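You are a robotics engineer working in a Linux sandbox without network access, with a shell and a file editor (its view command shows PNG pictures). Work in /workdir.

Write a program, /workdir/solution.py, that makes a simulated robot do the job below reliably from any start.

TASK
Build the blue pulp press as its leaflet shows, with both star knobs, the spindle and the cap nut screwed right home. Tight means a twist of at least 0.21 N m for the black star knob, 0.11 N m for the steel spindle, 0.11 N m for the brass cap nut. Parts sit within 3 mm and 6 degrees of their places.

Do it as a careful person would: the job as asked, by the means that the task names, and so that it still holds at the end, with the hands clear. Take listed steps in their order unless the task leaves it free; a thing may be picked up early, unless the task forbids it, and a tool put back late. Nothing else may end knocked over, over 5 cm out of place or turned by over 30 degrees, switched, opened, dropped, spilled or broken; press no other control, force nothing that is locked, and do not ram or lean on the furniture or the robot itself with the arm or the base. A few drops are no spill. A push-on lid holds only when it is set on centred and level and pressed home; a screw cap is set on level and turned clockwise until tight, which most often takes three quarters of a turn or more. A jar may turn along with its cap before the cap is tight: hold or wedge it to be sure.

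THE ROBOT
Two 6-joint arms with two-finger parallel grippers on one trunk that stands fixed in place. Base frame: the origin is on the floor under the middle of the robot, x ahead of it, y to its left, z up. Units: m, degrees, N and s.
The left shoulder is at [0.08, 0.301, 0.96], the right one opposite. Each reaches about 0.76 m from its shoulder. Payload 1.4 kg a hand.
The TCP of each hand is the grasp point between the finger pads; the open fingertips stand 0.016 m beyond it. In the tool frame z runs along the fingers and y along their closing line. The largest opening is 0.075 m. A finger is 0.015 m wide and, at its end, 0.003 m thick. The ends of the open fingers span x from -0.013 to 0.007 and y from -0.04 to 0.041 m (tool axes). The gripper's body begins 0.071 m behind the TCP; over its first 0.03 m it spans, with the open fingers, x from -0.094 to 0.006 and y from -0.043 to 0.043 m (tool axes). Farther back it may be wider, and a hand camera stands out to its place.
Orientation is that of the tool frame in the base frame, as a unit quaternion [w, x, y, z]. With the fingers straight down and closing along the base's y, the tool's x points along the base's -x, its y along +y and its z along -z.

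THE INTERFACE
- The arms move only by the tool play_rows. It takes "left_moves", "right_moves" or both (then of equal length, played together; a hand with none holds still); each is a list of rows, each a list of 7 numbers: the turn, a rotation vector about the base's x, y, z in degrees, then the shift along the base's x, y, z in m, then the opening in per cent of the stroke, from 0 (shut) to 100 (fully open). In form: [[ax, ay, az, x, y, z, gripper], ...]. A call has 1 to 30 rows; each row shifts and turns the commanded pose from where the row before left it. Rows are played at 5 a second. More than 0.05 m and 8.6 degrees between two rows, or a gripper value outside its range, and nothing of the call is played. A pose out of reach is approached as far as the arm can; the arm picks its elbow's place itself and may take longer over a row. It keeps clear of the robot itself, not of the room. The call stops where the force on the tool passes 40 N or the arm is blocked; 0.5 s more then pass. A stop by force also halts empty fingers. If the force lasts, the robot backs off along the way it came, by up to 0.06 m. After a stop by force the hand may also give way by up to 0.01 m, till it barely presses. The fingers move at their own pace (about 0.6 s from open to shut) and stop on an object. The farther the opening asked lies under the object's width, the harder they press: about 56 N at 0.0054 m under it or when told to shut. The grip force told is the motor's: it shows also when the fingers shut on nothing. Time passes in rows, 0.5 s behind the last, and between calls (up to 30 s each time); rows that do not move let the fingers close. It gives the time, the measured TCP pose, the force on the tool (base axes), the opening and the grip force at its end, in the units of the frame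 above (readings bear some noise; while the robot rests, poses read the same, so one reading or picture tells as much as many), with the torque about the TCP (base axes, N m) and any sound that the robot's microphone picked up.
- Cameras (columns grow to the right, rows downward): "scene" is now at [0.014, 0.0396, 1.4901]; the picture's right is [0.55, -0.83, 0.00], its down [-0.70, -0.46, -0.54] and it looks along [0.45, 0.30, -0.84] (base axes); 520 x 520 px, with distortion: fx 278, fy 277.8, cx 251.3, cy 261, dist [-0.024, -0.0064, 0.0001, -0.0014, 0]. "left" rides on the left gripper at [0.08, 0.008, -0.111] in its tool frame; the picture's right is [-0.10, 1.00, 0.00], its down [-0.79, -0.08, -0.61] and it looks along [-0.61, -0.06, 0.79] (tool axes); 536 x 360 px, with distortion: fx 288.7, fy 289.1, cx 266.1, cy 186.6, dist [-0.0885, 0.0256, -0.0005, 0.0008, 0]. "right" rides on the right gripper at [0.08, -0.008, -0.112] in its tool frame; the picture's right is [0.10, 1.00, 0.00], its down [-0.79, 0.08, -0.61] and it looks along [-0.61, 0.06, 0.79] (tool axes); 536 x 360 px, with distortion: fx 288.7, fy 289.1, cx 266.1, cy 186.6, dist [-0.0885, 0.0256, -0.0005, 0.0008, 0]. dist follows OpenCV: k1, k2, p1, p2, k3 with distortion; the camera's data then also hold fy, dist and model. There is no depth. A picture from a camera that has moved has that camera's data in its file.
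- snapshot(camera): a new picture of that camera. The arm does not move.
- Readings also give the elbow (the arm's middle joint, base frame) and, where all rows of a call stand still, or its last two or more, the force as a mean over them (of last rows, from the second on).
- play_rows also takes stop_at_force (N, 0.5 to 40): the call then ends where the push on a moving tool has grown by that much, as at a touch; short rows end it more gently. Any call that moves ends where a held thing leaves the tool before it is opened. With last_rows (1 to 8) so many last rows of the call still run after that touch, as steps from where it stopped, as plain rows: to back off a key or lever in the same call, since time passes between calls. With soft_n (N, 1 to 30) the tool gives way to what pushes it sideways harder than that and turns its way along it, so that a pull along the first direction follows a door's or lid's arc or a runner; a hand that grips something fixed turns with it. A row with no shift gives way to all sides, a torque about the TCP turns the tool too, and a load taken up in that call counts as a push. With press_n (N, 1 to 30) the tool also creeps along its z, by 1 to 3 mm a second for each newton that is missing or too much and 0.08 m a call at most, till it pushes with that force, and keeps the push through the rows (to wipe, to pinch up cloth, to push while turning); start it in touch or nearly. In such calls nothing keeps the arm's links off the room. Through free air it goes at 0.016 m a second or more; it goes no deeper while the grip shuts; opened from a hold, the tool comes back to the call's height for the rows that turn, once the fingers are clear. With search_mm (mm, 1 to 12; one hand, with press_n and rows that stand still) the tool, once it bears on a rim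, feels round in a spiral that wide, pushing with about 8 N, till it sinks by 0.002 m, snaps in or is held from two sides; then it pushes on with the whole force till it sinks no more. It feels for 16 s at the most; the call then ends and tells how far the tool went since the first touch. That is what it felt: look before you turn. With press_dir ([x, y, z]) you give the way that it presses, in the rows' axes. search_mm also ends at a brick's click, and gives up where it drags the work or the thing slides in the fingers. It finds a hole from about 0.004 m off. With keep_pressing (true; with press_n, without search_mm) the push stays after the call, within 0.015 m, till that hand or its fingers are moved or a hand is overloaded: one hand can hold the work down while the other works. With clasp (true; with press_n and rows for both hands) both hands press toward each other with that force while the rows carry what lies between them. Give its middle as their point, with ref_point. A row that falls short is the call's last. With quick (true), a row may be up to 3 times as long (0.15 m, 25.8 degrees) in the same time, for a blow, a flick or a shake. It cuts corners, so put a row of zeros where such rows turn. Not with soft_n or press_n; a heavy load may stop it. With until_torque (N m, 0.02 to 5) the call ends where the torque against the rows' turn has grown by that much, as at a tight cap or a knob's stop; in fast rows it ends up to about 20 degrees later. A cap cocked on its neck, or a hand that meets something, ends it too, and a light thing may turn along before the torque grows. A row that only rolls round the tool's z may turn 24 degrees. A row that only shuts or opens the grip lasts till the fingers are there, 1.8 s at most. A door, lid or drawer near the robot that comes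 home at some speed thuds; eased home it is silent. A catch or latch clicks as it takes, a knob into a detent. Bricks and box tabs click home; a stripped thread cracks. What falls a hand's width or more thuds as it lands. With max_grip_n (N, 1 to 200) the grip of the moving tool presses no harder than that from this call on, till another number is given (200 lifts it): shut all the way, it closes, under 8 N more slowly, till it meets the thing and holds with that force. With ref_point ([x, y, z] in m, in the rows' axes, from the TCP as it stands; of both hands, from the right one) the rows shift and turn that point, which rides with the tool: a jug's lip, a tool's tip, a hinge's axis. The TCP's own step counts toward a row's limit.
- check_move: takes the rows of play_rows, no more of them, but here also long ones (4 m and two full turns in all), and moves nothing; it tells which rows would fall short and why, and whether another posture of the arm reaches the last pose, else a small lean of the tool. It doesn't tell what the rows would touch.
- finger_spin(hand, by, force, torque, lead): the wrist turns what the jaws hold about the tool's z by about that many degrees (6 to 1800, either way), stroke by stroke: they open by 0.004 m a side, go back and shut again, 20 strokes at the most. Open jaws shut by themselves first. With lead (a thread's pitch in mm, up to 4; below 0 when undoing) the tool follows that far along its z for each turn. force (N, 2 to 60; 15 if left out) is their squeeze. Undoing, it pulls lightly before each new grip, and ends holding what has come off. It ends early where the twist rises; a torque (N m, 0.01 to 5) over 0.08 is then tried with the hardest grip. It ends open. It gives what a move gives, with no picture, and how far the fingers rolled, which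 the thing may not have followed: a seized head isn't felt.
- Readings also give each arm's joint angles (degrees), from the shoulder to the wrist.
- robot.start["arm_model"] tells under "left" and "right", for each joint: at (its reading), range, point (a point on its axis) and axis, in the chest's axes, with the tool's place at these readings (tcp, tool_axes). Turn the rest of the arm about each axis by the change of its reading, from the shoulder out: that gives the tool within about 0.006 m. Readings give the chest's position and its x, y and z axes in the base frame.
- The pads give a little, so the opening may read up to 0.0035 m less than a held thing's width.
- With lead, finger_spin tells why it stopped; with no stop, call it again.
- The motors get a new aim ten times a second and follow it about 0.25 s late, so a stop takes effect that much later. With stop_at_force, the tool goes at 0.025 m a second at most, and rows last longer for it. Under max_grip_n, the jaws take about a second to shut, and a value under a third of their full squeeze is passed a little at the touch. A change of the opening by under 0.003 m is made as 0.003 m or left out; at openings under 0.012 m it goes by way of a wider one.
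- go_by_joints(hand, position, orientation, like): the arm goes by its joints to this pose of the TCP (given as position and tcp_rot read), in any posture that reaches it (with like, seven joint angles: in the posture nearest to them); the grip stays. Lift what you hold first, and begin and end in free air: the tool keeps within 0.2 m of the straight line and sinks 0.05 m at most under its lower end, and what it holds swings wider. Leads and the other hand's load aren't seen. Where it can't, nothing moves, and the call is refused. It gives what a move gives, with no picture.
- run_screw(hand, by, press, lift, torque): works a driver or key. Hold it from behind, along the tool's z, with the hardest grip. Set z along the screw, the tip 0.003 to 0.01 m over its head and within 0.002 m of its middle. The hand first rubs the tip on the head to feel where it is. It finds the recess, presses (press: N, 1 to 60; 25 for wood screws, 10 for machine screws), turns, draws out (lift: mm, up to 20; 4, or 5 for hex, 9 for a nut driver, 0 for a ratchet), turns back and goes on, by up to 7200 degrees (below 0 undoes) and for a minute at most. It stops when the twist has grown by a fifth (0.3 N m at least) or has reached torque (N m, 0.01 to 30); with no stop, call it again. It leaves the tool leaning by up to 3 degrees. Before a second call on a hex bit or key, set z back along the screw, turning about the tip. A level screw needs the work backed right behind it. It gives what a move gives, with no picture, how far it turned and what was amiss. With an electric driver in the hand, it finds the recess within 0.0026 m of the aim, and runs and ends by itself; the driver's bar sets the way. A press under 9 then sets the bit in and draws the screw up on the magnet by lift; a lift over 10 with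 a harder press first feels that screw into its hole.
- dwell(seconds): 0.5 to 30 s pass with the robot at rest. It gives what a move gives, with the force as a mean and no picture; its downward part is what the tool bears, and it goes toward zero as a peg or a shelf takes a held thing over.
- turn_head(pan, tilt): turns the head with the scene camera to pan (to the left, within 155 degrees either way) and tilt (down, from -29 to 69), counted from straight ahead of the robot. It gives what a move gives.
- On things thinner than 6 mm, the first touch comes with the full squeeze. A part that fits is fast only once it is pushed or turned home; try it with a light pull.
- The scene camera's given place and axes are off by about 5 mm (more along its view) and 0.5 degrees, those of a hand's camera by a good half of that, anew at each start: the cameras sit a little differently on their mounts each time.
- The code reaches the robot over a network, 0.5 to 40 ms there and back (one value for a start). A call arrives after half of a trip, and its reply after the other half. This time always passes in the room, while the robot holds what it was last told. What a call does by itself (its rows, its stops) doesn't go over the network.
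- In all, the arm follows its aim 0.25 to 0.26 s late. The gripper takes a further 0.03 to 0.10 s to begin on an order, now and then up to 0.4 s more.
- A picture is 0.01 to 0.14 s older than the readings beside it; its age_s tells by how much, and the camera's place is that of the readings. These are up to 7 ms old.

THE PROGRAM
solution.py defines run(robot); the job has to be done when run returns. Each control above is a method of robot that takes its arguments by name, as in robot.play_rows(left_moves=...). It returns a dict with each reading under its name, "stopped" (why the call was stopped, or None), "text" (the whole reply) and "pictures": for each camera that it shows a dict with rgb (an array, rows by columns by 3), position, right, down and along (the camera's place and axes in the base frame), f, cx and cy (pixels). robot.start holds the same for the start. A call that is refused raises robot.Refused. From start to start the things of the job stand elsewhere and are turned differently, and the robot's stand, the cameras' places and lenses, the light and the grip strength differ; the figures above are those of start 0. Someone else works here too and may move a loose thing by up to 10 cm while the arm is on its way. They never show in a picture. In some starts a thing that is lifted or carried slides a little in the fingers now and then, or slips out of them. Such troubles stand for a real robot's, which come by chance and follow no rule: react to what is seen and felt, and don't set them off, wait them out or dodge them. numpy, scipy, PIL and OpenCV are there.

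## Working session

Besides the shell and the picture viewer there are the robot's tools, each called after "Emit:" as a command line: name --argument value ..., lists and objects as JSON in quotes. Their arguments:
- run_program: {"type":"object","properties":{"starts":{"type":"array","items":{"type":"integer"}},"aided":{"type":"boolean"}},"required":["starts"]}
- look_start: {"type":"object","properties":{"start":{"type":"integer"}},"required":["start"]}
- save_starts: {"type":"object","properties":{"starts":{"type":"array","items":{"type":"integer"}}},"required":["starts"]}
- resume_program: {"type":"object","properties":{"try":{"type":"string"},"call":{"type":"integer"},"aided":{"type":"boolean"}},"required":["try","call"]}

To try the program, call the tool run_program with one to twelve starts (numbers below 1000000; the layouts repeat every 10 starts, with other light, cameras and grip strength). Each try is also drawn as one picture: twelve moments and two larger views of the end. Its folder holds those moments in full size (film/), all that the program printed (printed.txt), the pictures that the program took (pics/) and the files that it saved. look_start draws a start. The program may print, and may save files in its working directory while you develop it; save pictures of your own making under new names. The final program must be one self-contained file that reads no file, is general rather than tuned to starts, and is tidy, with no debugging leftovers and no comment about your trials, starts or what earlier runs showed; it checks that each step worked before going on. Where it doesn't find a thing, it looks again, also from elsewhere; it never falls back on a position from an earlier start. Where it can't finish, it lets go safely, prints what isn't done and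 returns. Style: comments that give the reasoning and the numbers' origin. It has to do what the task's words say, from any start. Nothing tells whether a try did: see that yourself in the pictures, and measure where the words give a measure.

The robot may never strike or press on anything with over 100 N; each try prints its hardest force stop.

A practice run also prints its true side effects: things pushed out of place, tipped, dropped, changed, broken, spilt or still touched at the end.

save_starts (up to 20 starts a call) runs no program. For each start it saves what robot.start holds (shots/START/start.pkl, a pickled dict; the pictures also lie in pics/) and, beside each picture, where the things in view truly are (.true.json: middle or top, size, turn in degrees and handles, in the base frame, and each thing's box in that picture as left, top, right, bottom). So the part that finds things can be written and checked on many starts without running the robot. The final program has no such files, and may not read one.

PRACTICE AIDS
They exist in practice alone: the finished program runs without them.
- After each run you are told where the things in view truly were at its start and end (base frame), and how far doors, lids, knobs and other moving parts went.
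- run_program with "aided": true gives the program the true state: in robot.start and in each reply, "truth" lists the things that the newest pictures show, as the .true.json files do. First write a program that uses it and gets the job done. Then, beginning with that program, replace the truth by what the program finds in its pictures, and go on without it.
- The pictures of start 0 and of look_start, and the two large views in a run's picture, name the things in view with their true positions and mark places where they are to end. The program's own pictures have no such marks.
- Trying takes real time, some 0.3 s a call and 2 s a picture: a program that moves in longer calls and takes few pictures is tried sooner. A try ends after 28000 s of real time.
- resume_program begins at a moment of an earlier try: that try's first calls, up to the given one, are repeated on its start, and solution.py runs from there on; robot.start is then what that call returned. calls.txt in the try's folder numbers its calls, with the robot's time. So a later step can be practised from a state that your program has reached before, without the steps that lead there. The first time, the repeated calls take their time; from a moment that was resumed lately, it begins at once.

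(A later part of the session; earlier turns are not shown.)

```bash
cd /workdir && ls && wc -l src/* && cat y10.py
```

```text
F.pkl
G.pkl
a1.py
a2.py
a3.py
a4.py
a5.py
a6.py
a7.py
a8.py
a9.py
b1.py
b2.py
b3.py
b4.py
b5.py
build.py
c1.py
c2.py
c3.py
c4.py
c5.py
c6.py
cams.pkl
cams2.pkl
cl.py
d1.py
d2.py
d3.py
d4.py
d5.py
d6.py
d7.py
d8.py
d9.py
dev
ds
dsu.py
e.py
e1.py
e2.py
e3.py
e4.py
e5.py
e6.py
e7.py
e8.py
e9.py
ed.py
exp
fs1.py
h1.py
hm.py
k1.py
k2.py
k3.py
kin.py
lay.py
lay2.py
lay3.py
lays.pkl
lint.py
m1.py
m2.py
m3.py
m4.py
m5.py
m6.py
m7.py
m8.py
m9.py
mk_lay.py
mock.py
off.py
old
p1.py
p2.py
p3.py
pics
plot.py
q1.py
q2.py
q3.py
q4.py
q5.py
q6.py
q7.py
q8.py
q9.py
r1.py
resume.txt
rk.py
rk10.py
rk11.py
rk2.py
rk3.py
rk4.py
rk5.py
rk6.py
rk7.py
rk8.py
rk9.py
rp.py
runs
s1.py
s2.py
s3.py
s4.py
s5.py
s6.py
s7.py
s8.py
sh.py
sh2.py
sheet.py
shots
sl.py
solution.py
sp.pkl
sp2.pkl
sp9.py
spd.py
src
start0
tab.py
tab2.py
tb1.py
tb2.py
tb3.py
tb4.py
u1.py
u2.py
u3.py
u4.py
util.py
v.py
v2.py
v3.py
v4.py
v5.py
w1.py
w2.py
x1.py
x2.py
x3.py
x4.py
x5.py
x6.py
x7.py
x8.py
x9.py
y1.py
y10.py
y2.py
y3.py
y4.py
y5.py
y6.py
y7.py
y8.py
y9.py
   345 src/10_shapes.py
    89 src/20_parts.py
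   149 src/30_kinematics.py
   175 src/40_vision.py
   268 src/45_search.py
   240 src/50_arm.py
   201 src/60_room.py
   445 src/70_survey.py
   332 src/75_planning.py
   396 src/80_handling.py
    88 src/85_screwing.py
   189 src/90_run.py
  2917 total
from rp import *
j=surveyed('030',151);R=j.robot;a=j.arms[1]
for t,seat in list(j.order())[:7]: t.attach(j.base);t.T=seat.T
y=j.named('yoke')[0];j.things.remove(y)
R.seek(534);V=[]
for k in range(3):
    V.append(j.place_view(j.look(a)))
    if k:
        f=j.spot('yoke',j.chart(V,shift(.38,-.19,j.table),(.34,.34)),(90,));print(f and ((spot_under(f,0)*1e3).round(),f.T[:3,2]))
y.T=f.T;j.things.append(y);l=j.arms[0];l.reading=PARKED-l.offset;l.renew()
print(j.plan(y,Frame(PARTS['yoke'].seats[0],j.base)));t0=time.time();p=j.plan_rake(y);print(time.time()-t0,(p.start[:3,3]+y.T[:3,3]-spot_under(y,j.table))*1e3,gap(p.start,p.end)*[1,1,1,1e3,1e3,1e3],lean(p.start))
```

```bash
cd /workdir && cat src/20_parts.py src/45_search.py
```

```text
# ------------------------------------------------------------------------ the press
# Sizes in mm, measured in close pictures of the parts. Each part's origin is the middle
# of its underside as it sits in the press. The base's x runs through both rods and its
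# tongue points along -y.

RODS = (-75, 75)
ROD_TOP = 176
CUP_RING = -82.4

SHAPES = {
    "base": Shape(
        Prism(0, 11.5, box(-97.7, 97.7, -53.7, 53.7, 18), seen="bt"),
        Prism(0, 11.5, box(-30.8, 30.8, -112.7, 0, 18), seen="bt"),
        Tube(11.5, 16.8, 24.5, 22.4, at=at(y=CUP_RING), seen="o"),
        Tube(11.5, 46, 39.2, top=30.3, seen="bs"),
        Tube(46, 52.5, 48.4, seen=""),
        Tube(46, 61, 51.7, 48.2, seen="btos"),
        *[Tube(11.5, 62, 15.4, top=11.9, at=at(x)) for x in RODS],
        *[Tube(62, ROD_TOP, 4, at=at(x), seen="ts") for x in RODS]),
    "cup": Shape(Tube(1.4, 32.4, 20, 19.9, top=23, seen="btos"), Tube(0, 2, 19, seen="")),
    "dish": Shape(
        Tube(0, 21.6, 46, 43, seen="btos"), Tube(0, 4, 43, seen="t"), Tube(4, 13, 3, seen="s"),
        Tube(45, 74.8, 6.8, 3.2, at=at(z=7.7) @ turn("x", 90), seen="tos"),
        *[Prism(4, 12, box(35, 43, -4, 4), at=turn("z", a), seen="")
          for a in (45, 135, 225, 315)]),
    "disc": Shape(Tube(0, 14, 29, 4.1)),
    "basket": Shape(Tube(0, 60, 34, 31)),
    "ram": Shape(Tube(0, 8, 30), Tube(8, 60, 10.6)),
    "pillar": Shape(Tube(0, 80, 10, 5.3)),
    "yoke": Shape(
        Prism(0, 18, box(-66, -10, -10, 10), seen="bt"),
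        Prism(0, 18, box(10, 66, -10, 10), seen="bt"),
        Tube(0, 18, 17.9, 8, seen="bts"), Tube(18, 22, 13, 9, seen="btos"),
        *[Tube(0, 18, 14.9, 4.5, at=at(x)) for x in RODS]),
    "knob": Shape(
        Prism(7, 21, rounded([(10.8 * np.sin(a), -10.8 * np.cos(a))
                              for a in np.radians(range(0, 360, 72))], 5.7)),
        Tube(0, 7, 9, seen="bs"), Tube(20.5, 21, 4, seen="t")),
    "spindle": Shape(
        Tube(0, 2, 4.8, top=6.4, seen="b"), Tube(2, 36.2, 6.5, seen="s"), Tube(36.2, 51.6, 14.2),
        Tube(51.6, 74.4, 4.9, seen="ts"), Tube(74.4, 86, 2.8, seen="ts")),
    "wheel": Shape(Tube(0.5, 7.5, 40, 31), Tube(0, 23.7, 13.1, 5.4, seen="tos")),
    "nut": Shape(Tube(0, 12, 12.5, 3.1, seen="btus"), Tube(12, 15.8, 11.1, top=9, seen="s"),
                 Tube(15.8, 19.6, 9, top=3, seen="s")),
    "holder": Shape(
        Prism(0, 7.5, box(-26, 26, -75, 75, 6), seen="bt"),
        Tube(7.5, 47, 14, 8, at=at(y=52), seen="btos"),
        *[Tube(7.5, 30, 3.5, at=at(y=y), seen="") for y in (-4, -54)]),
    "leaflet": Shape(
        Prism(-8, 0, box(-213, 213, -5, 320), at=at(z=6) @ turn("x", 56), seen=""),
        Outline([(-213, 100, 0), (-213, 0, 0), (213, 0, 0), (213, 100, 0)],
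                at=at(z=6) @ turn("x", 52))),
}


class Part(NamedTuple):
    """How a part is held and where it goes; lengths in mm."""
    pinch: float        # height at which the fingers take it
    width: float        # its width there
    squeeze: float      # N
    weight: float       # N, from its size and material
    host: str           # the part that guides it to its place
    seats: list         # that place, in the host's frame
    entry: float        # height over the seat at which the host begins to guide it
    play: float         # how far off centre it still goes in
    turns: int = 0      # how many turned positions look and fit alike; 0 for a round part
    thread: float = 0   # height over the seat at which it stops sliding and must be turned
    pitch: float = 0
    tight: float = 0    # N m, as the task asks


# In the order of the leaflet.
PARTS = {
    "cup": Part(24, 45, 12, 0.2, "base", [at(y=CUP_RING, z=11.5)], 5.3, 2),
    "dish": Part(16, 6, 40, 0.8, "base", [at(z=52.5)], 8.5, 2, turns=1),
    "disc": Part(12.5, 58, 25, 0.3, "dish", [at(z=4)], 9, 1),
    "basket": Part(48, 68, 25, 0.8, "dish", [at(z=4)], 14, 1),
    "ram": Part(54, 21, 30, 0.3, "basket", [at(z=14)], 46, 1),
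    "pillar": Part(60, 20, 30, 0.5, "base", [at(x, z=62) for x in RODS], ROD_TOP - 62, 1.3),
    "yoke": Part(15, 36, 40, 0.8, "base", [at(z=142)], ROD_TOP - 142, 0.8, turns=2),
    "knob": Part(15.5, 32, 20, 0.2, "base", [at(x, z=160) for x in RODS], ROD_TOP - 160, 1,
                 thread=7.5, pitch=1.25, tight=0.21),
    "spindle": Part(46, 29, 30, 0.8, "yoke", [at(z=-10.2)], 32.2, 1,
                    thread=11.4, pitch=2, tight=0.11),
    "wheel": Part(21, 26, 30, 0.4, "spindle", [at(z=52)], 34, 1),
    "nut": Part(14, 25, 20, 0.3, "spindle", [at(z=76)], 10, 1, thread=6, pitch=1, tight=0.11),
}


# ------------------------------------------------------------ finding things on the table

# Ranges of brightness, warmth (log red over blue) and greenness, with the table as white.
MATERIALS = {
    "blue": ((0.15, 0.6), (-1.1, -0.4), (-0.05, 0.22)),
    "wood": ((0.4, 1.05), (0.35, 0.95), (-0.02, 0.14)),
    "brass": ((0.3, 1.3), (0.45, 2.5), (0.14, 0.8)),
    "red": ((0.15, 0.55), (0.6, 1.7), (-0.8, -0.22)),
    "black": ((-1, 0.35), (-0.25, 0.25), (-0.12, 0.18)),
    "steel": ((0.2, 2), (-0.25, 0.25), (-0.06, 0.22)),
    "white": ((0.55, 1.5), (-0.12, 0.12), (-0.06, 0.06)),
}
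MADE_OF = dict(base="blue", yoke="blue", holder="wood", ram="wood", nut="brass", wheel="red",
               knob="black", cup="white", disc="white", dish="steel", basket="steel",
               pillar="steel", spindle="steel")


def tints(view, centre):
    """A picture's brightness, warmth and greenness against the table round `centre`."""
    x, y = grid(*[np.linspace(-0.3, 0.3, 40)] * 2)
    P = centre + np.c_[x, y, 0 * x]
    smooth = cv2.GaussianBlur(view.rgb.astype(np.float32), (0, 0), 0.8)
    uv = view.project(P[view.shows(P, [])])
    seen = sampled(smooth, uv[None])[0] if len(uv) > 50 else smooth.reshape(-1, 3)
    seen = seen[np.argsort(seen.sum(1))]
    rgb = smooth / np.median(seen[int(0.55 * len(seen)):int(0.9 * len(seen))], 0)
    r, g, b = np.log(rgb + 0.02).transpose(2, 0, 1)
    return np.dstack([rgb.mean(2), r - b, g - (r + b) / 2])


def likeness(tint, material):
    """1 inside a material's ranges, fading to 0 just outside."""
    low, high = np.array(MATERIALS[material], np.float32).T
    return np.clip(1 - (np.maximum(low - tint, tint - high) / [0.08, 0.1, 0.04]).max(-1), 0, 1)


def innards(shape):
    """Points well inside a shape: from any side they show its colour."""
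    low, high = shape.skin.min(0), shape.skin.max(0)
    P = np.random.default_rng(0).uniform(low, high, (4000, 3))
    depth = -shape.distance(P)
    return P[depth > min(0.5 * depth.max(), 3 * MM)][:40]


def unblocked(view, known, table):
    """Where a picture shows neither the robot itself nor things that are known."""
    u, v = grid(*[np.arange(1.5, n, 4) for n in view.size])
    lens = np.c_[np.diag(view.focal), view.middle]
    xy = cv2.undistortPoints(np.c_[u, v][:, None], np.r_[lens, [[0, 0, 1]]], view.lens)[:, 0]
    rays = unit(np.c_[xy, np.ones(len(xy))]) @ view.camera.T[:3, :3].T
    far = (view.eye[2] - table) / np.maximum(-rays[:, 2:], 0.2)
    clear = in_sight(view.eye + rays * far, view.eye, view.hands + list(known), view.balls)
    clear = np.float32(clear.reshape(len(set(u)), -1).T)
    return cv2.resize(cv2.erode(clear, np.ones((3, 3)), borderValue=0), tuple(view.size))


class Chart:
    """Pictures laid on level planes over the table and averaged. An edge or a colour stays
    sharp only on the plane at its own height, so a shape can be slid over all of them."""

    CELL = 2 * MM

    def __init__(self, views, origin, size, known=()):
        self.views, self.origin = views, origin
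        self.cells = (np.array(size) / (4 * self.CELL)).astype(int) * 4
        self.tints = [tints(v, origin[:3, 3]) for v in views]
        self.open = [unblocked(v, known, origin[2, 3]) for v in views]
        self.layers = {}

    def place(self, i, j, z=0.0):
        """The pose of cell (i, j), which counts along the origin's x and y."""
        middle = (self.cells - 1) / 2
        return self.origin @ shift((i - middle[0]) * self.CELL, (j - middle[1]) * self.CELL, z)

    def laid(self, z):
        """For each picture, its pixels on the plane at height z and how much they count."""
        i, j = np.meshgrid(*[np.arange(1.5, n, 4) for n in self.cells], indexing="ij")
        P = self.place(i, j, z)[..., :3, 3]
        for view, clear in zip(self.views, self.open):
            uv = view.project(P).astype(np.float32)
            sight = view.eye - P
            detail = view.focal[0] * MM * np.sqrt(np.abs(sight[..., 2]) / norm(sight) ** 3)
            weight = cv2.erode(np.float32(sampled(clear, uv) * np.minimum(detail, 0.8)),
                               np.ones((3, 3)))
            yield [cv2.resize(a, tuple(self.cells[::-1])) for a in (uv, weight)]

    def layer(self, z, cue):
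        """The mean over the pictures of a cue on the plane at z mm."""
        if (z, cue) not in self.layers:
            total, weights = 0, 0.05
            for view, tint, (uv, weight) in zip(self.views, self.tints, self.laid(z * MM)):
                if cue == "edges":
                    # Complex numbers, their angle twice that of the edge's normal.
                    gy, gx = slopes(sampled(view.rgb, uv))
                    xx, yy, xy = (cv2.GaussianBlur((a * b).sum(2), (0, 0), 0.7)
                                  for a, b in ((gx, gx), (gy, gy), (gx, gy)))
                    value = (xx - yy + 2j * xy) / (xx + yy + (2 * FAINT_EDGE) ** 2)
                elif cue == "glints":
                    # Bare steel is full of small lights and darks; shadows are smooth.
                    busy = np.minimum(np.hypot(*map(norm, view.slope)) / CLEAR_EDGE, 1)
                    bare = cv2.erode(np.float32(likeness(tint, "steel")), np.ones((3, 3)))
                    value = sampled(cv2.GaussianBlur(busy * bare, (0, 0), 1), uv)
                elif cue == "vivid":
                    value = np.float32(norm(sampled(tint, uv)[..., 1:] - [0, 0.05]) > 0.4)
                else:
                    value = likeness(sampled(tint, uv), cue)
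                total, weights = total + value * weight, weights + weight
            self.layers[z, cue] = (np.complex64 if cue == "edges" else np.float32)(total / weights)
        return self.layers[z, cue]

    def slide(self, cue, P, factors=1):
        """For each cell, the mean of a cue at points P from it, each times its factor."""
        total, step = np.zeros(self.cells, np.complex64), 4 if cue == "edges" else 8
        for p, factor in zip(P, np.complex64(factors * np.ones(len(P)))):
            layer = self.layer(step * int(round(p[2] / MM / step)), cue)
            d = np.rint(p[:2] / self.CELL).astype(int).clip(-self.cells, self.cells)
            here, there = (tuple(map(slice, np.maximum(e, 0), self.cells + np.minimum(e, 0)))
                           for e in (-d, d))
            total[here] += layer[there] * factor
        return total.real / len(P)

    def candidates(self, name, rest, yaws, count):
        """The likeliest poses of a part that rests as in `rest`, turned by one of the yaws."""
        shape = SHAPES[name]
        above = carried(inverse(rest), carried(rest, shape.centre) + [0, 0, 1])
        P, tangent = shape.edges(above)
        keep = ~shape.hides(P, above) & (np.abs(tangent @ rest[2, :3]) < 0.4)
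        every = 1 + keep.sum() // 100
        P, tangent, inner = P[keep][::every], tangent[keep][::every], innards(shape)
        a = np.linspace(0, 2 * np.pi, 30, endpoint=False)
        round_it = shape.centre + np.c_[0 * a, 30 * np.sin(a), 58 * np.cos(a)] * MM
        merit = []
        for T in turn("z", np.array(yaws, float)) @ rest:
            if name == "spindle":
                # It mirrors the table and is too small to show an outline from afar.
                merit.append(self.slide("glints", carried(T, inner))
                             - self.slide("glints", carried(T, round_it)))
            else:
                factors = -np.exp(-2j * np.radians(bearing(tangent @ T[:3, :3].T)))
                hue = self.slide(MADE_OF[name], carried(T, inner[:12]))
                merit.append(self.slide("edges", carried(T, P), factors) * np.minimum(hue / 0.6, 1))
        best, yaw, found = np.max(merit, 0), np.array(yaws)[np.argmax(merit, 0)], []
        while len(found) < count and best.max() > 0.03:
            i, j = np.unravel_index(best.argmax(), best.shape)
            found.append(self.place(i, j) @ turn("z", yaw[i, j]) @ rest)
            cv2.circle(best, (int(j), int(i)), int(0.6 * shape.radius / self.CELL), 0, -1)
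        return found

    def colour_match(self, P, material, things):
        """How well points have a material's colour, in each picture that shows them."""
        matches = [[0]]
        for view, tint in zip(self.views, self.tints):
            uv = view.project(P[view.shows(P, things)])
            if len(uv):
                matches.append(likeness(sampled(tint, uv[None])[0], material))
        return np.concatenate(matches)

    def colour_share(self, thing, things):
        P = carried(thing.T, innards(thing.shape))
        return self.colour_match(P, MADE_OF[thing.name], things).mean()

    def orient_knob(self, knob, things):
        """A fallen knob has much the same outline either way round, but its hub is of brass."""
        star, hub = Shape(knob.shape.solids[0][0]), Tube.ring(6.5 * MM, 2.5 * MM)[0]
        flipped = knob.T @ at(z=28) @ turn("y", 180)
        flipped[2, 3] += self.origin[2, 3] - carried(flipped, knob.shape.skin)[:, 2].min()
        knob.T = max(knob.T, flipped, key=lambda T: np.sum(
            self.colour_match(carried(T, hub), "brass", things + [Thing("star", star, T)]) - 0.3))

    def orient_nut(self, nut, things):
        """A fallen nut is so nearly a ball that its edges fit any way round. So each way is
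        drawn as a patch of brass with a dark bore, in cells of 1 mm, and slid by up to 10 mm
        over the nearest pictures. In doubt it counts as upright."""
        spot, bore = spot_under(nut, self.origin[2, 3]), Shape(Tube(-1, 0, 3.2))
        poses = shift(*spot) @ [turn("z", yaw) @ rest for rest, yaws
                                in ways_to_rest("nut", TUMBLES["nut"]) for yaw in yaws[::2]]
        middle, (a, b) = spot + nut.shape.centre, np.mgrid[-28:29, -28:29] * MM
        showing = [(view, tint) for view, tint in zip(self.views, self.tints)
                   if view.shows(carried(nut.T, nut.shape.skin), things).mean() > 0.8]
        showing = sorted(showing, key=lambda seen: norm(seen[0].eye - middle))[:4]
        merits, moves = np.zeros(len(poses)), np.zeros((len(poses), 3))
        for view, tint in showing:
            along = unit(middle - view.eye)
            aside = unit(np.cross(along, view.camera.T[:3, 1]))
            P = middle + a[..., None] * aside + b[..., None] * np.cross(along, aside)
            bright, warm, green = sampled(tint, view.project(P)).transpose(2, 0, 1)
            brass = np.clip((warm - 0.3) / 0.4, 0, 1) * np.clip(green / 0.14, 0, 1)
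            brass *= np.clip(4 * bright / np.average(bright, weights=brass + 1e-6) - 2, -1, 1)
            behind = (P + 0.03 * unit(P - view.eye))[10:-10, 10:-10].reshape(-1, 3)
            for k, back in enumerate(inverse(poses)):
                Q, eye = carried(back, behind), carried(back, view.eye)
                drawn = nut.shape.hides(Q, eye) - 2 * (bore.hides(Q, eye) & (eye[2] < 0))
                drawn = cv2.GaussianBlur(np.float32(drawn.reshape(37, 37)), (0, 0), 0.7)
                overlaps = cv2.matchTemplate(np.float32(brass), drawn, cv2.TM_CCORR)
                merits[k] += 2 * overlaps.max() - np.square(drawn).sum() + 10 * (k == 0)
                move = P[18:-18, 18:-18].reshape(-1, 3)[overlaps.argmax()] - middle
                moves[k] += (move - along * move[2] / min(along[2], -0.3)) / len(showing)
        nut.T = shift(*moves[merits.argmax(), :2]) @ poses[merits.argmax()]


# The spindle mirrors the table, so that its outline alone is too faint to go by. These weights
# were fitted to pictures of it and of its look-alikes. Each row is for 100 samples of a region;
# the columns are for being in sight at all, vivid colour, fine detail, a tint unlike that of
# the surroundings, and slopes along and across the axis (for edges: their normal).
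SPINDLE_WEIGHTS = np.float32([[-3.3, 0.0, 2.5, 3.1, 4.1, 0.0],      # thread
                              [-0.1, -1.8, 0.2, 2.8, 0.0, -1.3],    # collar
                              [-1.0, -1.5, 1.0, 3.3, 0.0, 2.2],     # shaft and tip
                              [-0.6, 1.5, 0.0, -0.4, -2.7, -0.4],   # the 6 mm round it
                              [-2.0, 1.1, 4.4, -2.4, 10.9, -1.6]])  # edges


def steel_cues(view, things, table):
    """Two images: the first four cues of SPINDLE_WEIGHTS, and the products of the slopes.
    Other colourless things and the leaflet are blanked out."""
    blur = lambda image, width: cv2.GaussianBlur(np.float32(image), (0, 0), width)
    tint, level = tints(view, table), np.log(view.rgb.mean(2) + 20)
    grey = np.float32(likeness(tint, "steel"))
    bare = cv2.erode(grey, np.ones((3, 3)))
    detail = blur(np.square(blur(level, 0.8) - blur(level, 2)), 1)
    green = np.uint8(np.clip(128 + 400 * tint[..., 2], 0, 255))
    unlike = np.minimum(np.abs(np.float32(green) - cv2.medianBlur(green, 41)) / 24, 1)
    plain = [t for t in things if MADE_OF.get(t.name, "white") in ("white", "black", "steel")]
    clear, (gx, gy) = unblocked(view, plain, table[2]), view.slope
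    return (np.dstack([clear, clear * (1 - grey), clear * bare * detail / (detail + 0.03 ** 2),
                       clear * bare * unlike]),
            np.dstack([clear * bare * blur((a * b).sum(2), 0.7)
                       for a, b in ((gx, gx), (gy, gy), (gx, gy))]))


def spindle_regions(T, eye):
    """Points 1.5 mm apart on a plane through the spindle that faces the eye, and which of
    its regions is seen at each."""
    middle, eye = SHAPES["spindle"].centre, carried(inverse(T), eye)
    aside = unit(np.cross([0, 0, 1], middle - eye))
    a, b = np.mgrid[-35:36, -14:15] * 1.5 * MM
    P = middle + np.outer(a, np.cross(unit(middle - eye), aside)) + np.outer(b, aside)
    rays, region = 0.12 * unit(P - eye), np.full(len(P), -1)
    upwards = list(zip(SHAPES["spindle"].solids, (0, 0, 1, 2, 2)))
    for (solid, _), number in upwards[::1 if eye[2] > middle[2] else -1]:       # the nearest last
        region[solid.blocks(P - rays / 2, rays, 0)] = number
    apart = cv2.distanceTransform(np.uint8(region < 0).reshape(a.shape), cv2.DIST_L2, 3).ravel()
    region[(apart > 0) & (apart < 4.5)] = 3
    return carried(T, P[region >= 0]), region[region >= 0]


def spindle_merits(view, cues, things, poses, moves):
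    """A table of the evidence for the spindle at each pose, shifted by each of the moves.
    One close picture gives 6 to 18 where it is, and seldom over 4 by chance."""
    merits = np.zeros((len(poses), len(moves)))
    for merit, T in zip(merits, poses):
        spindle = Thing("spindle", SHAPES["spindle"], T)
        P, region = spindle_regions(T, view.eye)
        shown, middle = view.shows(P, things), carried(T, spindle.shape.centre)
        if shown.any() and view.inside(view.project(middle)):
            _, edges, normals, _ = view.edges(spindle, things + [spindle])
            axis = unit(view.project(middle + MM * T[:3, 2]) - view.project(middle))
            x, y = np.float32(np.r_[np.tile(axis, (shown.sum(), 1)), normals]).T
            uv = (np.r_[view.project(P[shown]), edges]
                  + (view.project(middle + moves) - view.project(middle))[:, None])
            xx, yy, xy = sampled(cues[1], uv).transpose(2, 0, 1)
            along = np.maximum(xx * x * x + yy * y * y + 2 * xy * x * y, 0)
            slope = np.dstack([along, np.maximum(xx + yy - along, 0)])
            seen = np.dstack([sampled(cues[0], uv), slope / (slope + 0.06 ** 2)])
            weights = SPINDLE_WEIGHTS[np.r_[region[shown], np.full(len(edges), 4)]]
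            merit += seen.reshape(len(moves), -1) @ weights.ravel() / 100
    return merits
```

```bash
cd /workdir && cat src/70_survey.py
```

```text
# ------------------------------------------------------ getting to know robot and table

def persistent(look):
    """A look that is cut short is tried twice more; its vantage is drawn anew each time."""
    @functools.wraps(look)
    def again(self, *args, **options):
        for _ in range(2):
            try:
                return look(self, *args, **options)
            except Halted as mishap:
                print(f"{mishap}; looking from elsewhere".capitalize())
                self.draw_back()
        return look(self, *args, **options)
    return again


class Survey(Room):
    """Finds the base, measures the robot's own errors against it, then finds the parts."""

    def find_base(self):
        pan, tilt = self.robot.start["head pan, tilt"]
        for more in (0, 25, -25):
            if more:
                self.robot.turn_head(pan=pan + more, tilt=tilt)
            view = self.look()
            chart = Chart([view], shift(0.48, 0, self.table), (0.8, 1.4))
            for T in chart.candidates("base", np.eye(4), range(-180, 180, 5), 3):
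                base = Thing("base", SHAPES["base"], T)
                found = fit([view], [base], [base], {base: spread((0, 0, 3), (5, 5, 10))},
                            (4, 3, 3, 2, 2))[0]
                if found[base] > 0.5 and chart.colour_share(base, []) > 0.6:
                    self.base, self.things, self.table = base, [base], T[2, 3]
                    self.guess = base.T
                    self.fence_in(carried(base.T, [[-0.35, 0, 0], [0.35, 0, 0]]))
                    return view
        raise Mishap("the base is nowhere to be seen")

    def fence_in(self, P):
        """Only the room between the parts and the arms is known to be free. To the sides of
        it there may be bottles (0.1 m high), and farther out a wall."""
        self.fences = []
        for outward in np.outer((-1, 1), self.base.T[:3, 0]):
            parts = (P @ outward).max()
            parked = [arm.balls(PARKED, finger_balls(WIDEST)) for arm in self.arms]
            arms = max((centres @ outward + radii).max() for centres, radii in parked)
            self.fences.append((outward, parts + 0.07, max(parts + 0.11, arms + 0.04)))

    def fit_mount(self, arm, views):
        """The camera's true place on the hand, from where its pictures show the fingers."""
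        camera, copies = Frame(arm.mount), [copy.copy(view) for view in views]
        for view in copies:
            view.camera, view.hands, view.balls = camera, [], view.balls[:0]
        fingers = Thing("fingers", finger_outlines(arm.side, arm.opening), np.eye(4))
        fit(copies, [fingers], [], {camera: spread(0.3, 4)}, (16, 16, 12, 12, 8, 8, 5, 5, 3, 2, 2))
        arm.mount = camera.T
        for view in views:
            seen_from = view.camera.T
            view.camera.local = arm.mount
            view.camera.parent.T = seen_from @ inverse(arm.mount)

    @persistent
    def sight_base(self, arm, visited):
        """Takes a picture of the whole base from a posture unlike those visited, and finds
        from it where the hand truly is. The readings may be 6 degrees off at first."""
        centre = carried(self.base.T, [0, -0.02, 0.04])
        Q, cameras = self.vantages(arm, centre, 0.22, 0.55)
        if len(Q) == 0:
            raise Mishap(f"the {arm.name} hand gets no view of the base")
        distance = norm(cameras[:, :3, 3] - centre)
        merit = self.share_in_view(arm, cameras, carried(self.base.T, self.base.shape.skin[::9]))
        merit = merit ** 3 / distance ** 2
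        if visited:
            merit *= cdist(Q * [2, 1, 1, 1, 1, 0.5],
                           np.array(visited) * [2, 1, 1, 1, 1, 0.5]).min(1)
        self.travel(arm, Q[merit.argmax()], WIDEST)
        view, hand = self.look(arm), arm.hand
        right, down, along = view.camera.T[:3, :3].T
        eye, aim = view.eye - hand.T[:3, 3], centre - hand.T[:3, 3]
        for step, n in ((0.5, 12), (0.3, 3)):
            hunt([view], [self.base], self.things, hand, twist_grid(
                (turning(right, step, eye), n), (turning(down, step, eye), n),
                (turning(unit(aim - eye), 3 * step, eye), 2)))
        found, _, doubt = fit([view], [self.base], self.things, {hand: spread(2, 12)})
        return view, found[self.base], doubt[hand]

    def solve_offsets(self, sightings):
        """The arms' errors and the base's pose that explain all sightings of the base best.
        The sizes expected of them were measured against the level table; flexing leaves
        about 0.6 mm and 0.15 degrees that none of them explains."""
        taken = [(self.arms.index(arm), angles, inverse(self.base.T) @ view.camera.parent.T,
                  np.linalg.inv(np.linalg.cholesky(doubt + spread(0.15, 0.6) ** 2)))
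                 for arm, angles, view, doubt in sightings]

        def errors(x):
            offsets = x[:12].reshape(2, 6) * [1.3, 0.8, 0.8, 1.8, 1.8, 1.8]
            askew = x[12:24].reshape(2, 6) @ spread((0.4, 0.4, 0), (6, 6, 2)) - [0, 1.1, 0, 0, 0, 0]
            seats = [shift(*shoulder(arm.side)) for arm in self.arms]
            stands = [nudged(T, twist) @ inverse(T) for T, twist in zip(seats, askew)]
            base = nudged(self.guess, spread((0, 0, 1), (10, 10, 8))[:, 2:] @ x[24:])
            return offsets, stands, base

        def misfit(x):
            offsets, stands, base = errors(x)
            return np.concatenate([x] + [
                weight @ gap(base @ seen,
                             stands[i] @ tool_pose(self.arms[i].side, angles + offsets[i]))
                for i, angles, seen, weight in taken])

        x = least_squares(misfit, np.zeros(28), loss="soft_l1", f_scale=2).x
        offsets, stands, self.base.T = errors(x)
        self.table = self.base.T[2, 3]
        for (_, _, view, _), (_, _, seen, _) in zip(sightings, taken):
            view.camera.parent.T = self.base.T @ seen
        for arm, offset, stand in zip(self.arms, offsets, stands):
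            arm.offset, arm.stand, arm.usual_stand = offset, stand, stand
            arm.renew()
        return misfit(x)

    def calibrate(self):
        """Six good sightings for each arm; returns their pictures."""
        sightings = []
        for arm in self.arms:
            visited, views = [], []
            while len(views) < 6:
                if len(visited) == 12:
                    raise Mishap(f"the {arm.name} hand gets no clear picture of the base")
                view, found, doubt = self.sight_base(arm, visited)
                visited.append(arm.q)
                if found > 0.5:
                    views.append(view)
                    sightings.append((arm, arm.q - arm.offset, view, doubt))
                    self.fit_mount(arm, views)
                    self.solve_offsets(sightings)
            self.park(arm)
        return [view for _, _, view, _ in sightings]

    @persistent
    def glance(self, point, span=0.12, earlier=(), floor=ROD_TOP * MM):
        """A picture of the table for `span` round a point, from as near and as steeply above
        as the nearer arm gets, and from elsewhere than the `earlier` pictures. While parts
        are still unaccounted for, the arm stays `floor` over the table."""
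        arm = min(self.arms, key=lambda a: norm(shoulder(a.side) - point))
        self.park(self.other(arm))
        self.floor = min(self.floor, floor)
        Q, cameras = self.vantages(arm, point, 0.09 + 1.3 * span, 0.5, 30000)
        if len(Q) == 0:
            raise Mishap(f"the {arm.name} hand gets no view of the table")
        x, y = grid(*[np.linspace(-span, span, 7)] * 2)
        P, eyes = point + np.c_[x, y, 0 * x + 0.01], cameras[:, :3, 3]
        merit = self.share_in_view(arm, cameras, P) ** 2
        merit *= (eyes - point)[:, 2] / norm(eyes - point) ** 3
        for view in earlier:
            merit *= np.minimum(norm(unit(eyes - point) - unit(view.eye - point)), 0.6)
        best = np.argsort(-merit)[:30]
        merit = [merit[k] * in_sight(P, eyes[k], self.things, np.zeros((0, 4))).mean() ** 2
                 for k in best]
        Q = Q[best[np.argsort(merit)[::-1]]]
        if not self.take_post(arm, Q[:4]):
            self.park(arm)
            self.travel(arm, Q[0], WIDEST)
        return self.place_view(self.look(arm))

    def find_leaflet(self, views):
        """The board that carries the leaflet leans behind the press. Its drawings would pass
        for parts, and the hands must stay off it."""
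        board = Thing("leaflet", SHAPES["leaflet"], self.base.T @ shift(y=0.2))
        known, back = [self.base, board], self.base.T[:3, 1]
        hunt(views, [board], known, board,
             twist_grid((sliding(back, 3), 30), (turning(UP, 0.7), 25)))
        hunt(views, [board], known, board,
             twist_grid((sliding(board.T[:3, 0], 2), 100), (sliding(back, 2), 2)))
        found = fit(views, [board], known, {board: spread((0, 0, 1), (5, 5, 0))}, (4, 3, 2))[0]
        if found[board] > 0.5:
            self.things.append(board)

    def likeness(self, thing, views, others):
        """Lays a thing on the pictures that show it best; tells how well it fits them."""
        known = others + [thing]
        best = sorted(views, key=lambda v: -v.edges(thing, known)[3].sum())[:5]
        fit(best, [thing], known, {thing: spread((0, 0, 8), (4, 4, 0))}, (4, 3, 2, 2))
        # Each picture may be off by a mm, which would cost a small part half of its edges.
        mounts = {view.camera: view.camera.local for view in best}
        found, in_view, _ = fit(best, [thing], known, dict.fromkeys(mounts, spread(0, 1)),
                                (3, 2, 2))
        for camera, mount in mounts.items():
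            camera.local = mount
        return found[thing] * (in_view[thing] > 15)

    def named(self, name):
        return [t for t in self.things if t.name == name]

    def vacant(self, thing):
        """Whether a thing could lie there: not behind the leaflet's foot, nor inside another."""
        places = [carried(inverse(t.T), spot_under(thing, 0)) for t in self.named("leaflet")]
        behind = any(abs(x) < 0.213 and y > 0.02 for x, y, _ in places)
        return not behind and not any(overlap(thing, other) for other in self.things)

    def spot(self, name, chart, tumbles=(), riders=()):
        """The part that a chart shows, or None. Even a faint part shows over half of its
        edges, and chance matches seldom reach that, unless it may also have tumbled."""
        if name == "spindle":
            return self.spot_spindle(chart)
        matches = [(0.45, None)]
        for rest, yaws in ways_to_rest(name, tumbles):
            guesses = [Thing(name, SHAPES[name], T) for T in chart.candidates(name, rest, yaws, 12)]
            for thing in list(filter(self.vacant, guesses))[:4]:
                others = self.things + [Thing(t.name, t.shape, t.local, thing) for t in riders]
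                if name == "knob" and tumbles:
                    chart.orient_knob(thing, others)
                if name == "nut" and tumbles and chart.colour_share(thing, others) > 0.2:
                    chart.orient_nut(thing, others)
                # The nut's ribs spoil its outline, but there is no mistaking its colour.
                merit = self.likeness(thing, chart.views, others)
                merit += 0.06 if name == "nut" and tumbles else -0.04 * (lean(rest) > 0)
                merit *= min(chart.colour_share(thing, others) / 0.5, 1)
                matches += [(merit, thing)] * self.vacant(thing)
        self.note("spot", name, [(round(lean(t.T)), m) for m, t in matches[1:]])
        return max(matches, key=lambda match: match[0])[1]

    def match_spindle(self, views, point, reach, expected=None):
        """The spindle's best pose within `reach` mm of a point on the table, and its merit.
        It may lie on the table or on the holder's plate, or stand in the holder's socket.
        One picture may mistake its ends by a merit of 1 or 2, so an `expected` axis gets 3,
        and more where the picture looks along it."""
        others, holders = [t for t in self.things if t.name != "spindle"], self.named("holder")
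        cues = [steel_cues(view, others, point) for view in views]

        def best(poses, moves):
            merits = sum(spindle_merits(v, c, others, poses, moves) for v, c in zip(views, cues))
            if expected is not None:
                across = norm(np.cross(expected, unit(point - views[0].eye)))
                merits -= 3 / (across ** 2 + 0.01) * (poses[:, None, :3, 2] @ expected < 0.95)
            i, j = np.unravel_index(merits.argmax(), merits.shape)
            return merits[i, j], Thing("spindle", SHAPES["spindle"], shift(*moves[j]) @ poses[i])

        def lying(point, reach, step, yaws):
            x, y = grid(*[np.arange(-reach, reach + step / 2, step) * MM] * 2)
            moves = np.c_[x, y, 0 * x]
            for holder in holders:
                under = carried(inverse(holder.T), point + moves + 3 * MM * UP)
                moves[holder.shape.distance(under) < 0, 2] = 7.5 * MM
            return best(shift(*point) @ turn("z", yaws) @ LYING, moves)

        rough = lying(point, reach, 2 + reach // 20, np.arange(0, 360, 9))[1].T @ inverse(LYING)
        matches = [lying(np.r_[rough[:2, 3], point[2]], 3, 0.75,
                         bearing(rough[:3, 0]) + np.arange(-8, 9, 2))]
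        for socket in (holder.T @ at(y=52, z=10) for holder in holders):
            if norm(socket[:3, 3] - point) < 0.04:
                matches.append(best(socket[None], np.zeros((1, 3))))
        return max(matches, key=lambda match: match[0])

    def spot_spindle(self, chart):
        """From afar it is no more than a glint. So the glints are ranked by the pictures at
        hand, and then looked at closely from three sides."""
        points = [(T @ inverse(LYING))[:3, 3]
                  for T in chart.candidates("spindle", LYING, range(0, 180, 6), 10)
                  if self.vacant(Thing("spindle", SHAPES["spindle"], T))]
        guesses, seen, best = [], [], (10, None)
        for point in points + [carried(t.T, [0, 0.052, 0]) for t in self.named("holder")]:
            ring = point + Tube.ring(0.04, 0.015)[0][::10]
            views = sorted(chart.views, key=lambda v: v.shows(ring, self.things).mean() ** 2
                           * (point - v.eye)[2] / norm(v.eye - point) ** 3)
            guesses.append(self.match_spindle(views[:2], point, 24))
        self.note("glints", [round(m, 1) for m, _ in guesses])
        for _, guess in sorted(guesses, key=lambda guess: -guess[0]):
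            point = spot_under(guess, self.table)
            if best[0] < 16 and len(seen) < 5 and all(norm(point - p) > 0.02 for p in seen):
                seen.append(point)
                views = [self.glance(point, 0.07, floor=0.075)]
                merit, thing = self.match_spindle(views, point, 24)
                if merit > 2.5:
                    for _ in range(2):
                        views.append(self.glance(spot_under(thing, self.table), 0.07, views, 0.075))
                    merit, thing = self.match_spindle(views, point, 24)
                self.note("spindle", views, [thing], merit)
                crowded = any(overlap(thing, t) for t in self.things if t.name != "holder")
                if merit > best[0] and not crowded:
                    best = merit, thing
        return best[1]

    def chart(self, views, origin, size, boldly=False):
        """What is known is left out of the pictures. But the spindle may lie on the holder,
        and a part that is still missing may stand in front of the leaflet's drawings."""
        kept = ("holder", "leaflet") if boldly else ("holder",)
        return Chart(views, origin, size, [t for t in self.things if t.name not in kept])

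    def find_clutter(self, views):
        """Other things on the table: where all pictures see a colour that no known part has."""
        chart = Chart(views, self.base.T, (1.3, 0.5), self.things)
        solid, points = True, [np.array([[0, 0, 0.0]])]
        for z in range(8, 140, 16):
            solid = solid & (chart.layer(z, "vivid") > 0.8)
            i, j = np.nonzero(cv2.erode(np.uint8(solid), np.ones((3, 3)))[::2, ::2])
            points += [chart.place(2 * i, 2 * j, (z + more) * MM)[:, :3, 3] for more in (0, 16)]
        self.clutter = cKDTree(np.concatenate(points))

    def place_view(self, view):
        """Corrects a hand's picture by the things that are known."""
        known = [t for t in self.things if t.name not in ("leaflet", "spindle")]
        if known:
            hand, (right, down, _) = view.camera.parent, view.camera.T[:3, :3].T
            hunt([view], known, self.things, hand,
                 twist_grid((sliding(right, 1.2), 5), (sliding(down, 1.2), 5)))
            fit([view], known, self.things, {hand: spread(0.4, 3)}, (6, 4, 3, 2))
        return view

    def overview(self, earlier=()):
        """Pictures of the table on both sides of the press, and behind it if it's not the
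        first time."""
        places = [(x, y) for x in (-0.25, 0.27) for y in (-0.1, 0.1)]
        if earlier:
            places = (places + [(-0.06, 0.1), (0.06, 0.1)]) + self.dice.uniform(-0.04, 0.04, (6, 2))
        return [self.glance(carried(self.base.T, [x, y, 0]), earlier=earlier[-6:])
                for x, y in places]

    @contextlib.contextmanager
    def wary_of(self, thing):
        """While a thing may be anywhere on the table, the arms stay above its height."""
        floor, self.floor = self.floor, min(2 * thing.shape.radius, ROD_TOP * MM) - ROOMY / 2
        try:
            yield
        finally:
            self.floor = floor

    def find_again(self, thing):
        """Finds a thing that has been moved or dropped; what rides on it goes along."""
        group = [t for t in self.things if thing in t.chain()]
        last = spot_under(thing, self.table)
        self.things = [t for t in self.things if t not in group]
        try:
            with self.wary_of(thing):
                found = self.search(thing.name, last, [t for t in group if t is not thing])
                if thing.name == "nut" or (thing.name in TUMBLES and lean(found.T) > 30):
                    found = self.inspect(found)
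        finally:
            self.things += group
        thing.parent, thing.local = None, found.T
        self.extent = np.r_[self.extent, [thing.T[:3, 3]]]
        self.fence_in(self.extent)

    def inspect(self, thing):
        """Just how a fallen part lies shows only from close by."""
        spot, views = spot_under(thing, self.table), []
        for _ in range(3):
            views.append(self.glance(spot, max(thing.shape.radius, 0.07), views))
        chart = self.chart(views, shift(*spot), (0.06 + 2 * thing.shape.radius,) * 2)
        if thing.name == "nut":
            chart.orient_nut(thing, self.things)
        else:
            thing = self.spot(thing.name, chart, TUMBLES[thing.name]) or thing
        self.note("inspect", views, [thing], lean(thing.T))
        return thing

    def search(self, name, point, riders):
        """Looks round a point from two or three sides, then all over the table."""
        views = [self.glance(point)]
        for wide in (False, False, True, True):
            views += self.overview(views) if wide else [self.glance(point, earlier=views)]
            region = (self.base.T, TABLE) if wide else (shift(*point), (0.34, 0.34))
            for boldly in (False, True):
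                chart = self.chart(views, *region, boldly)
                found = self.spot(name, chart, TUMBLES.get(name, ()), riders)
                self.note("again", views[-1:], [found or self.base], bool(found))
                if found:
                    return found
        raise Mishap(f"the {name} is nowhere to be seen")

    def survey(self):
        for arm in self.arms:
            self.park(arm)
        views = [self.find_base()] + self.calibrate()
        fit(views[:1], [self.base], self.things, {self.head: spread(0.5, 5)})
        views += self.overview()
        self.find_leaflet(views)
        for attempt in range(6):
            # Each round leaves out what the ones before have found: the faintest parts come last.
            self.spot_all(BOLD_PARTS, views, attempt % 2)
            self.spot_all(("cup", "pillar"), views, attempt % 2)
            if not any(self.lacking(name) for name in PARTS if name != "spindle"):
                break
            if attempt % 2:
                views += self.overview(views)
        self.find_clutter(views)
        for attempt in range(3):
            if self.lacking("spindle"):
                views += self.overview(views) if attempt else []
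                self.spot_all(["spindle"], views)
        self.stake_out()
        return views  # dev

    def spot_all(self, names, views, boldly=False):
        """Adds those of the named things that are lacking and that the pictures show."""
        lacking = [name for name in names for _ in range(self.lacking(name))]
        chart = lacking and self.chart(views, self.base.T, TABLE, boldly)
        for name in lacking:
            self.things += filter(None, [self.spot(name, chart)])

    def lacking(self, name):
        return (len(PARTS[name].seats) if name in PARTS else 1) - len(self.named(name))

    def stake_out(self):
        """Between the parts' places there is sure to be table to put things down on."""
        self.extent = np.array([t.T[:3, 3] for t in self.things if t.name != "leaflet"])
        x, y = grid(*[np.arange(-0.5, 0.5, 0.01)] * 2)
        P = carried(self.base.T, np.c_[x, y, 0 * x])
        sides = ConvexHull(self.extent[:, :2]).equations
        self.bench = P[(P[:, :2] @ sides[:, :2].T + sides[:, 2]).max(1) < 0]
        self.fence_in(self.extent)
        self.floor = LOWEST_FLOOR


UP = np.array([0, 0, 1.0])
LYING = at(z=14.5) @ turn("y", 90) @ at(z=-44)      # the spindle, balanced on its collar
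YAWS = dict(knob=range(0, 72, 12), dish=range(0, 360, 10), yoke=range(0, 180, 5),
            holder=range(0, 360, 5), base=range(0, 360, 5))
# The tilts at which a part may come to rest after a fall, from its outline; first on its side.
TUMBLES = dict(cup=(84.5, 180), basket=(90,), ram=(110.5,), pillar=(90,), yoke=(90,),
               knob=(90, 180, 43), nut=(90, 131, 180))
BOLD_PARTS = ("yoke", "holder", "ram", "wheel", "knob", "nut", "dish", "basket", "disc")
TABLE = (0.9, 0.48)     # the region round the press that is searched for parts


def resting(name, tilt):
    """The pose of a part that is tipped over so far, with its middle over the origin."""
    T, shape = turn("x", -tilt), SHAPES[name]
    middle = carried(T, shape.centre * UP)
    return shift(*-middle[:2], -carried(T, shape.skin)[:, 2].min()) @ T


def ways_to_rest(name, tumbles):
    """Its poses upright and at the tilts `tumbles`, each with the yaws that look different."""
    return [(resting(name, tilt), range(0, 360, 6) if tilt % 180 else YAWS.get(name, [0]))
            for tilt in (0, *tumbles)]


def spot_under(thing, table):
    return np.r_[carried(thing.T, thing.shape.centre)[:2], table]


def overlap(a, b):
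    inside = b.shape.distance(carried(inverse(b.T) @ a.T, a.shape.skin)) < -1 * MM
    apart = norm(carried(a.T, a.shape.centre) - carried(b.T, b.shape.centre))
    return inside.mean() > 0.1 or (apart < 15 * MM and "holder" not in (a.name, b.name))
```

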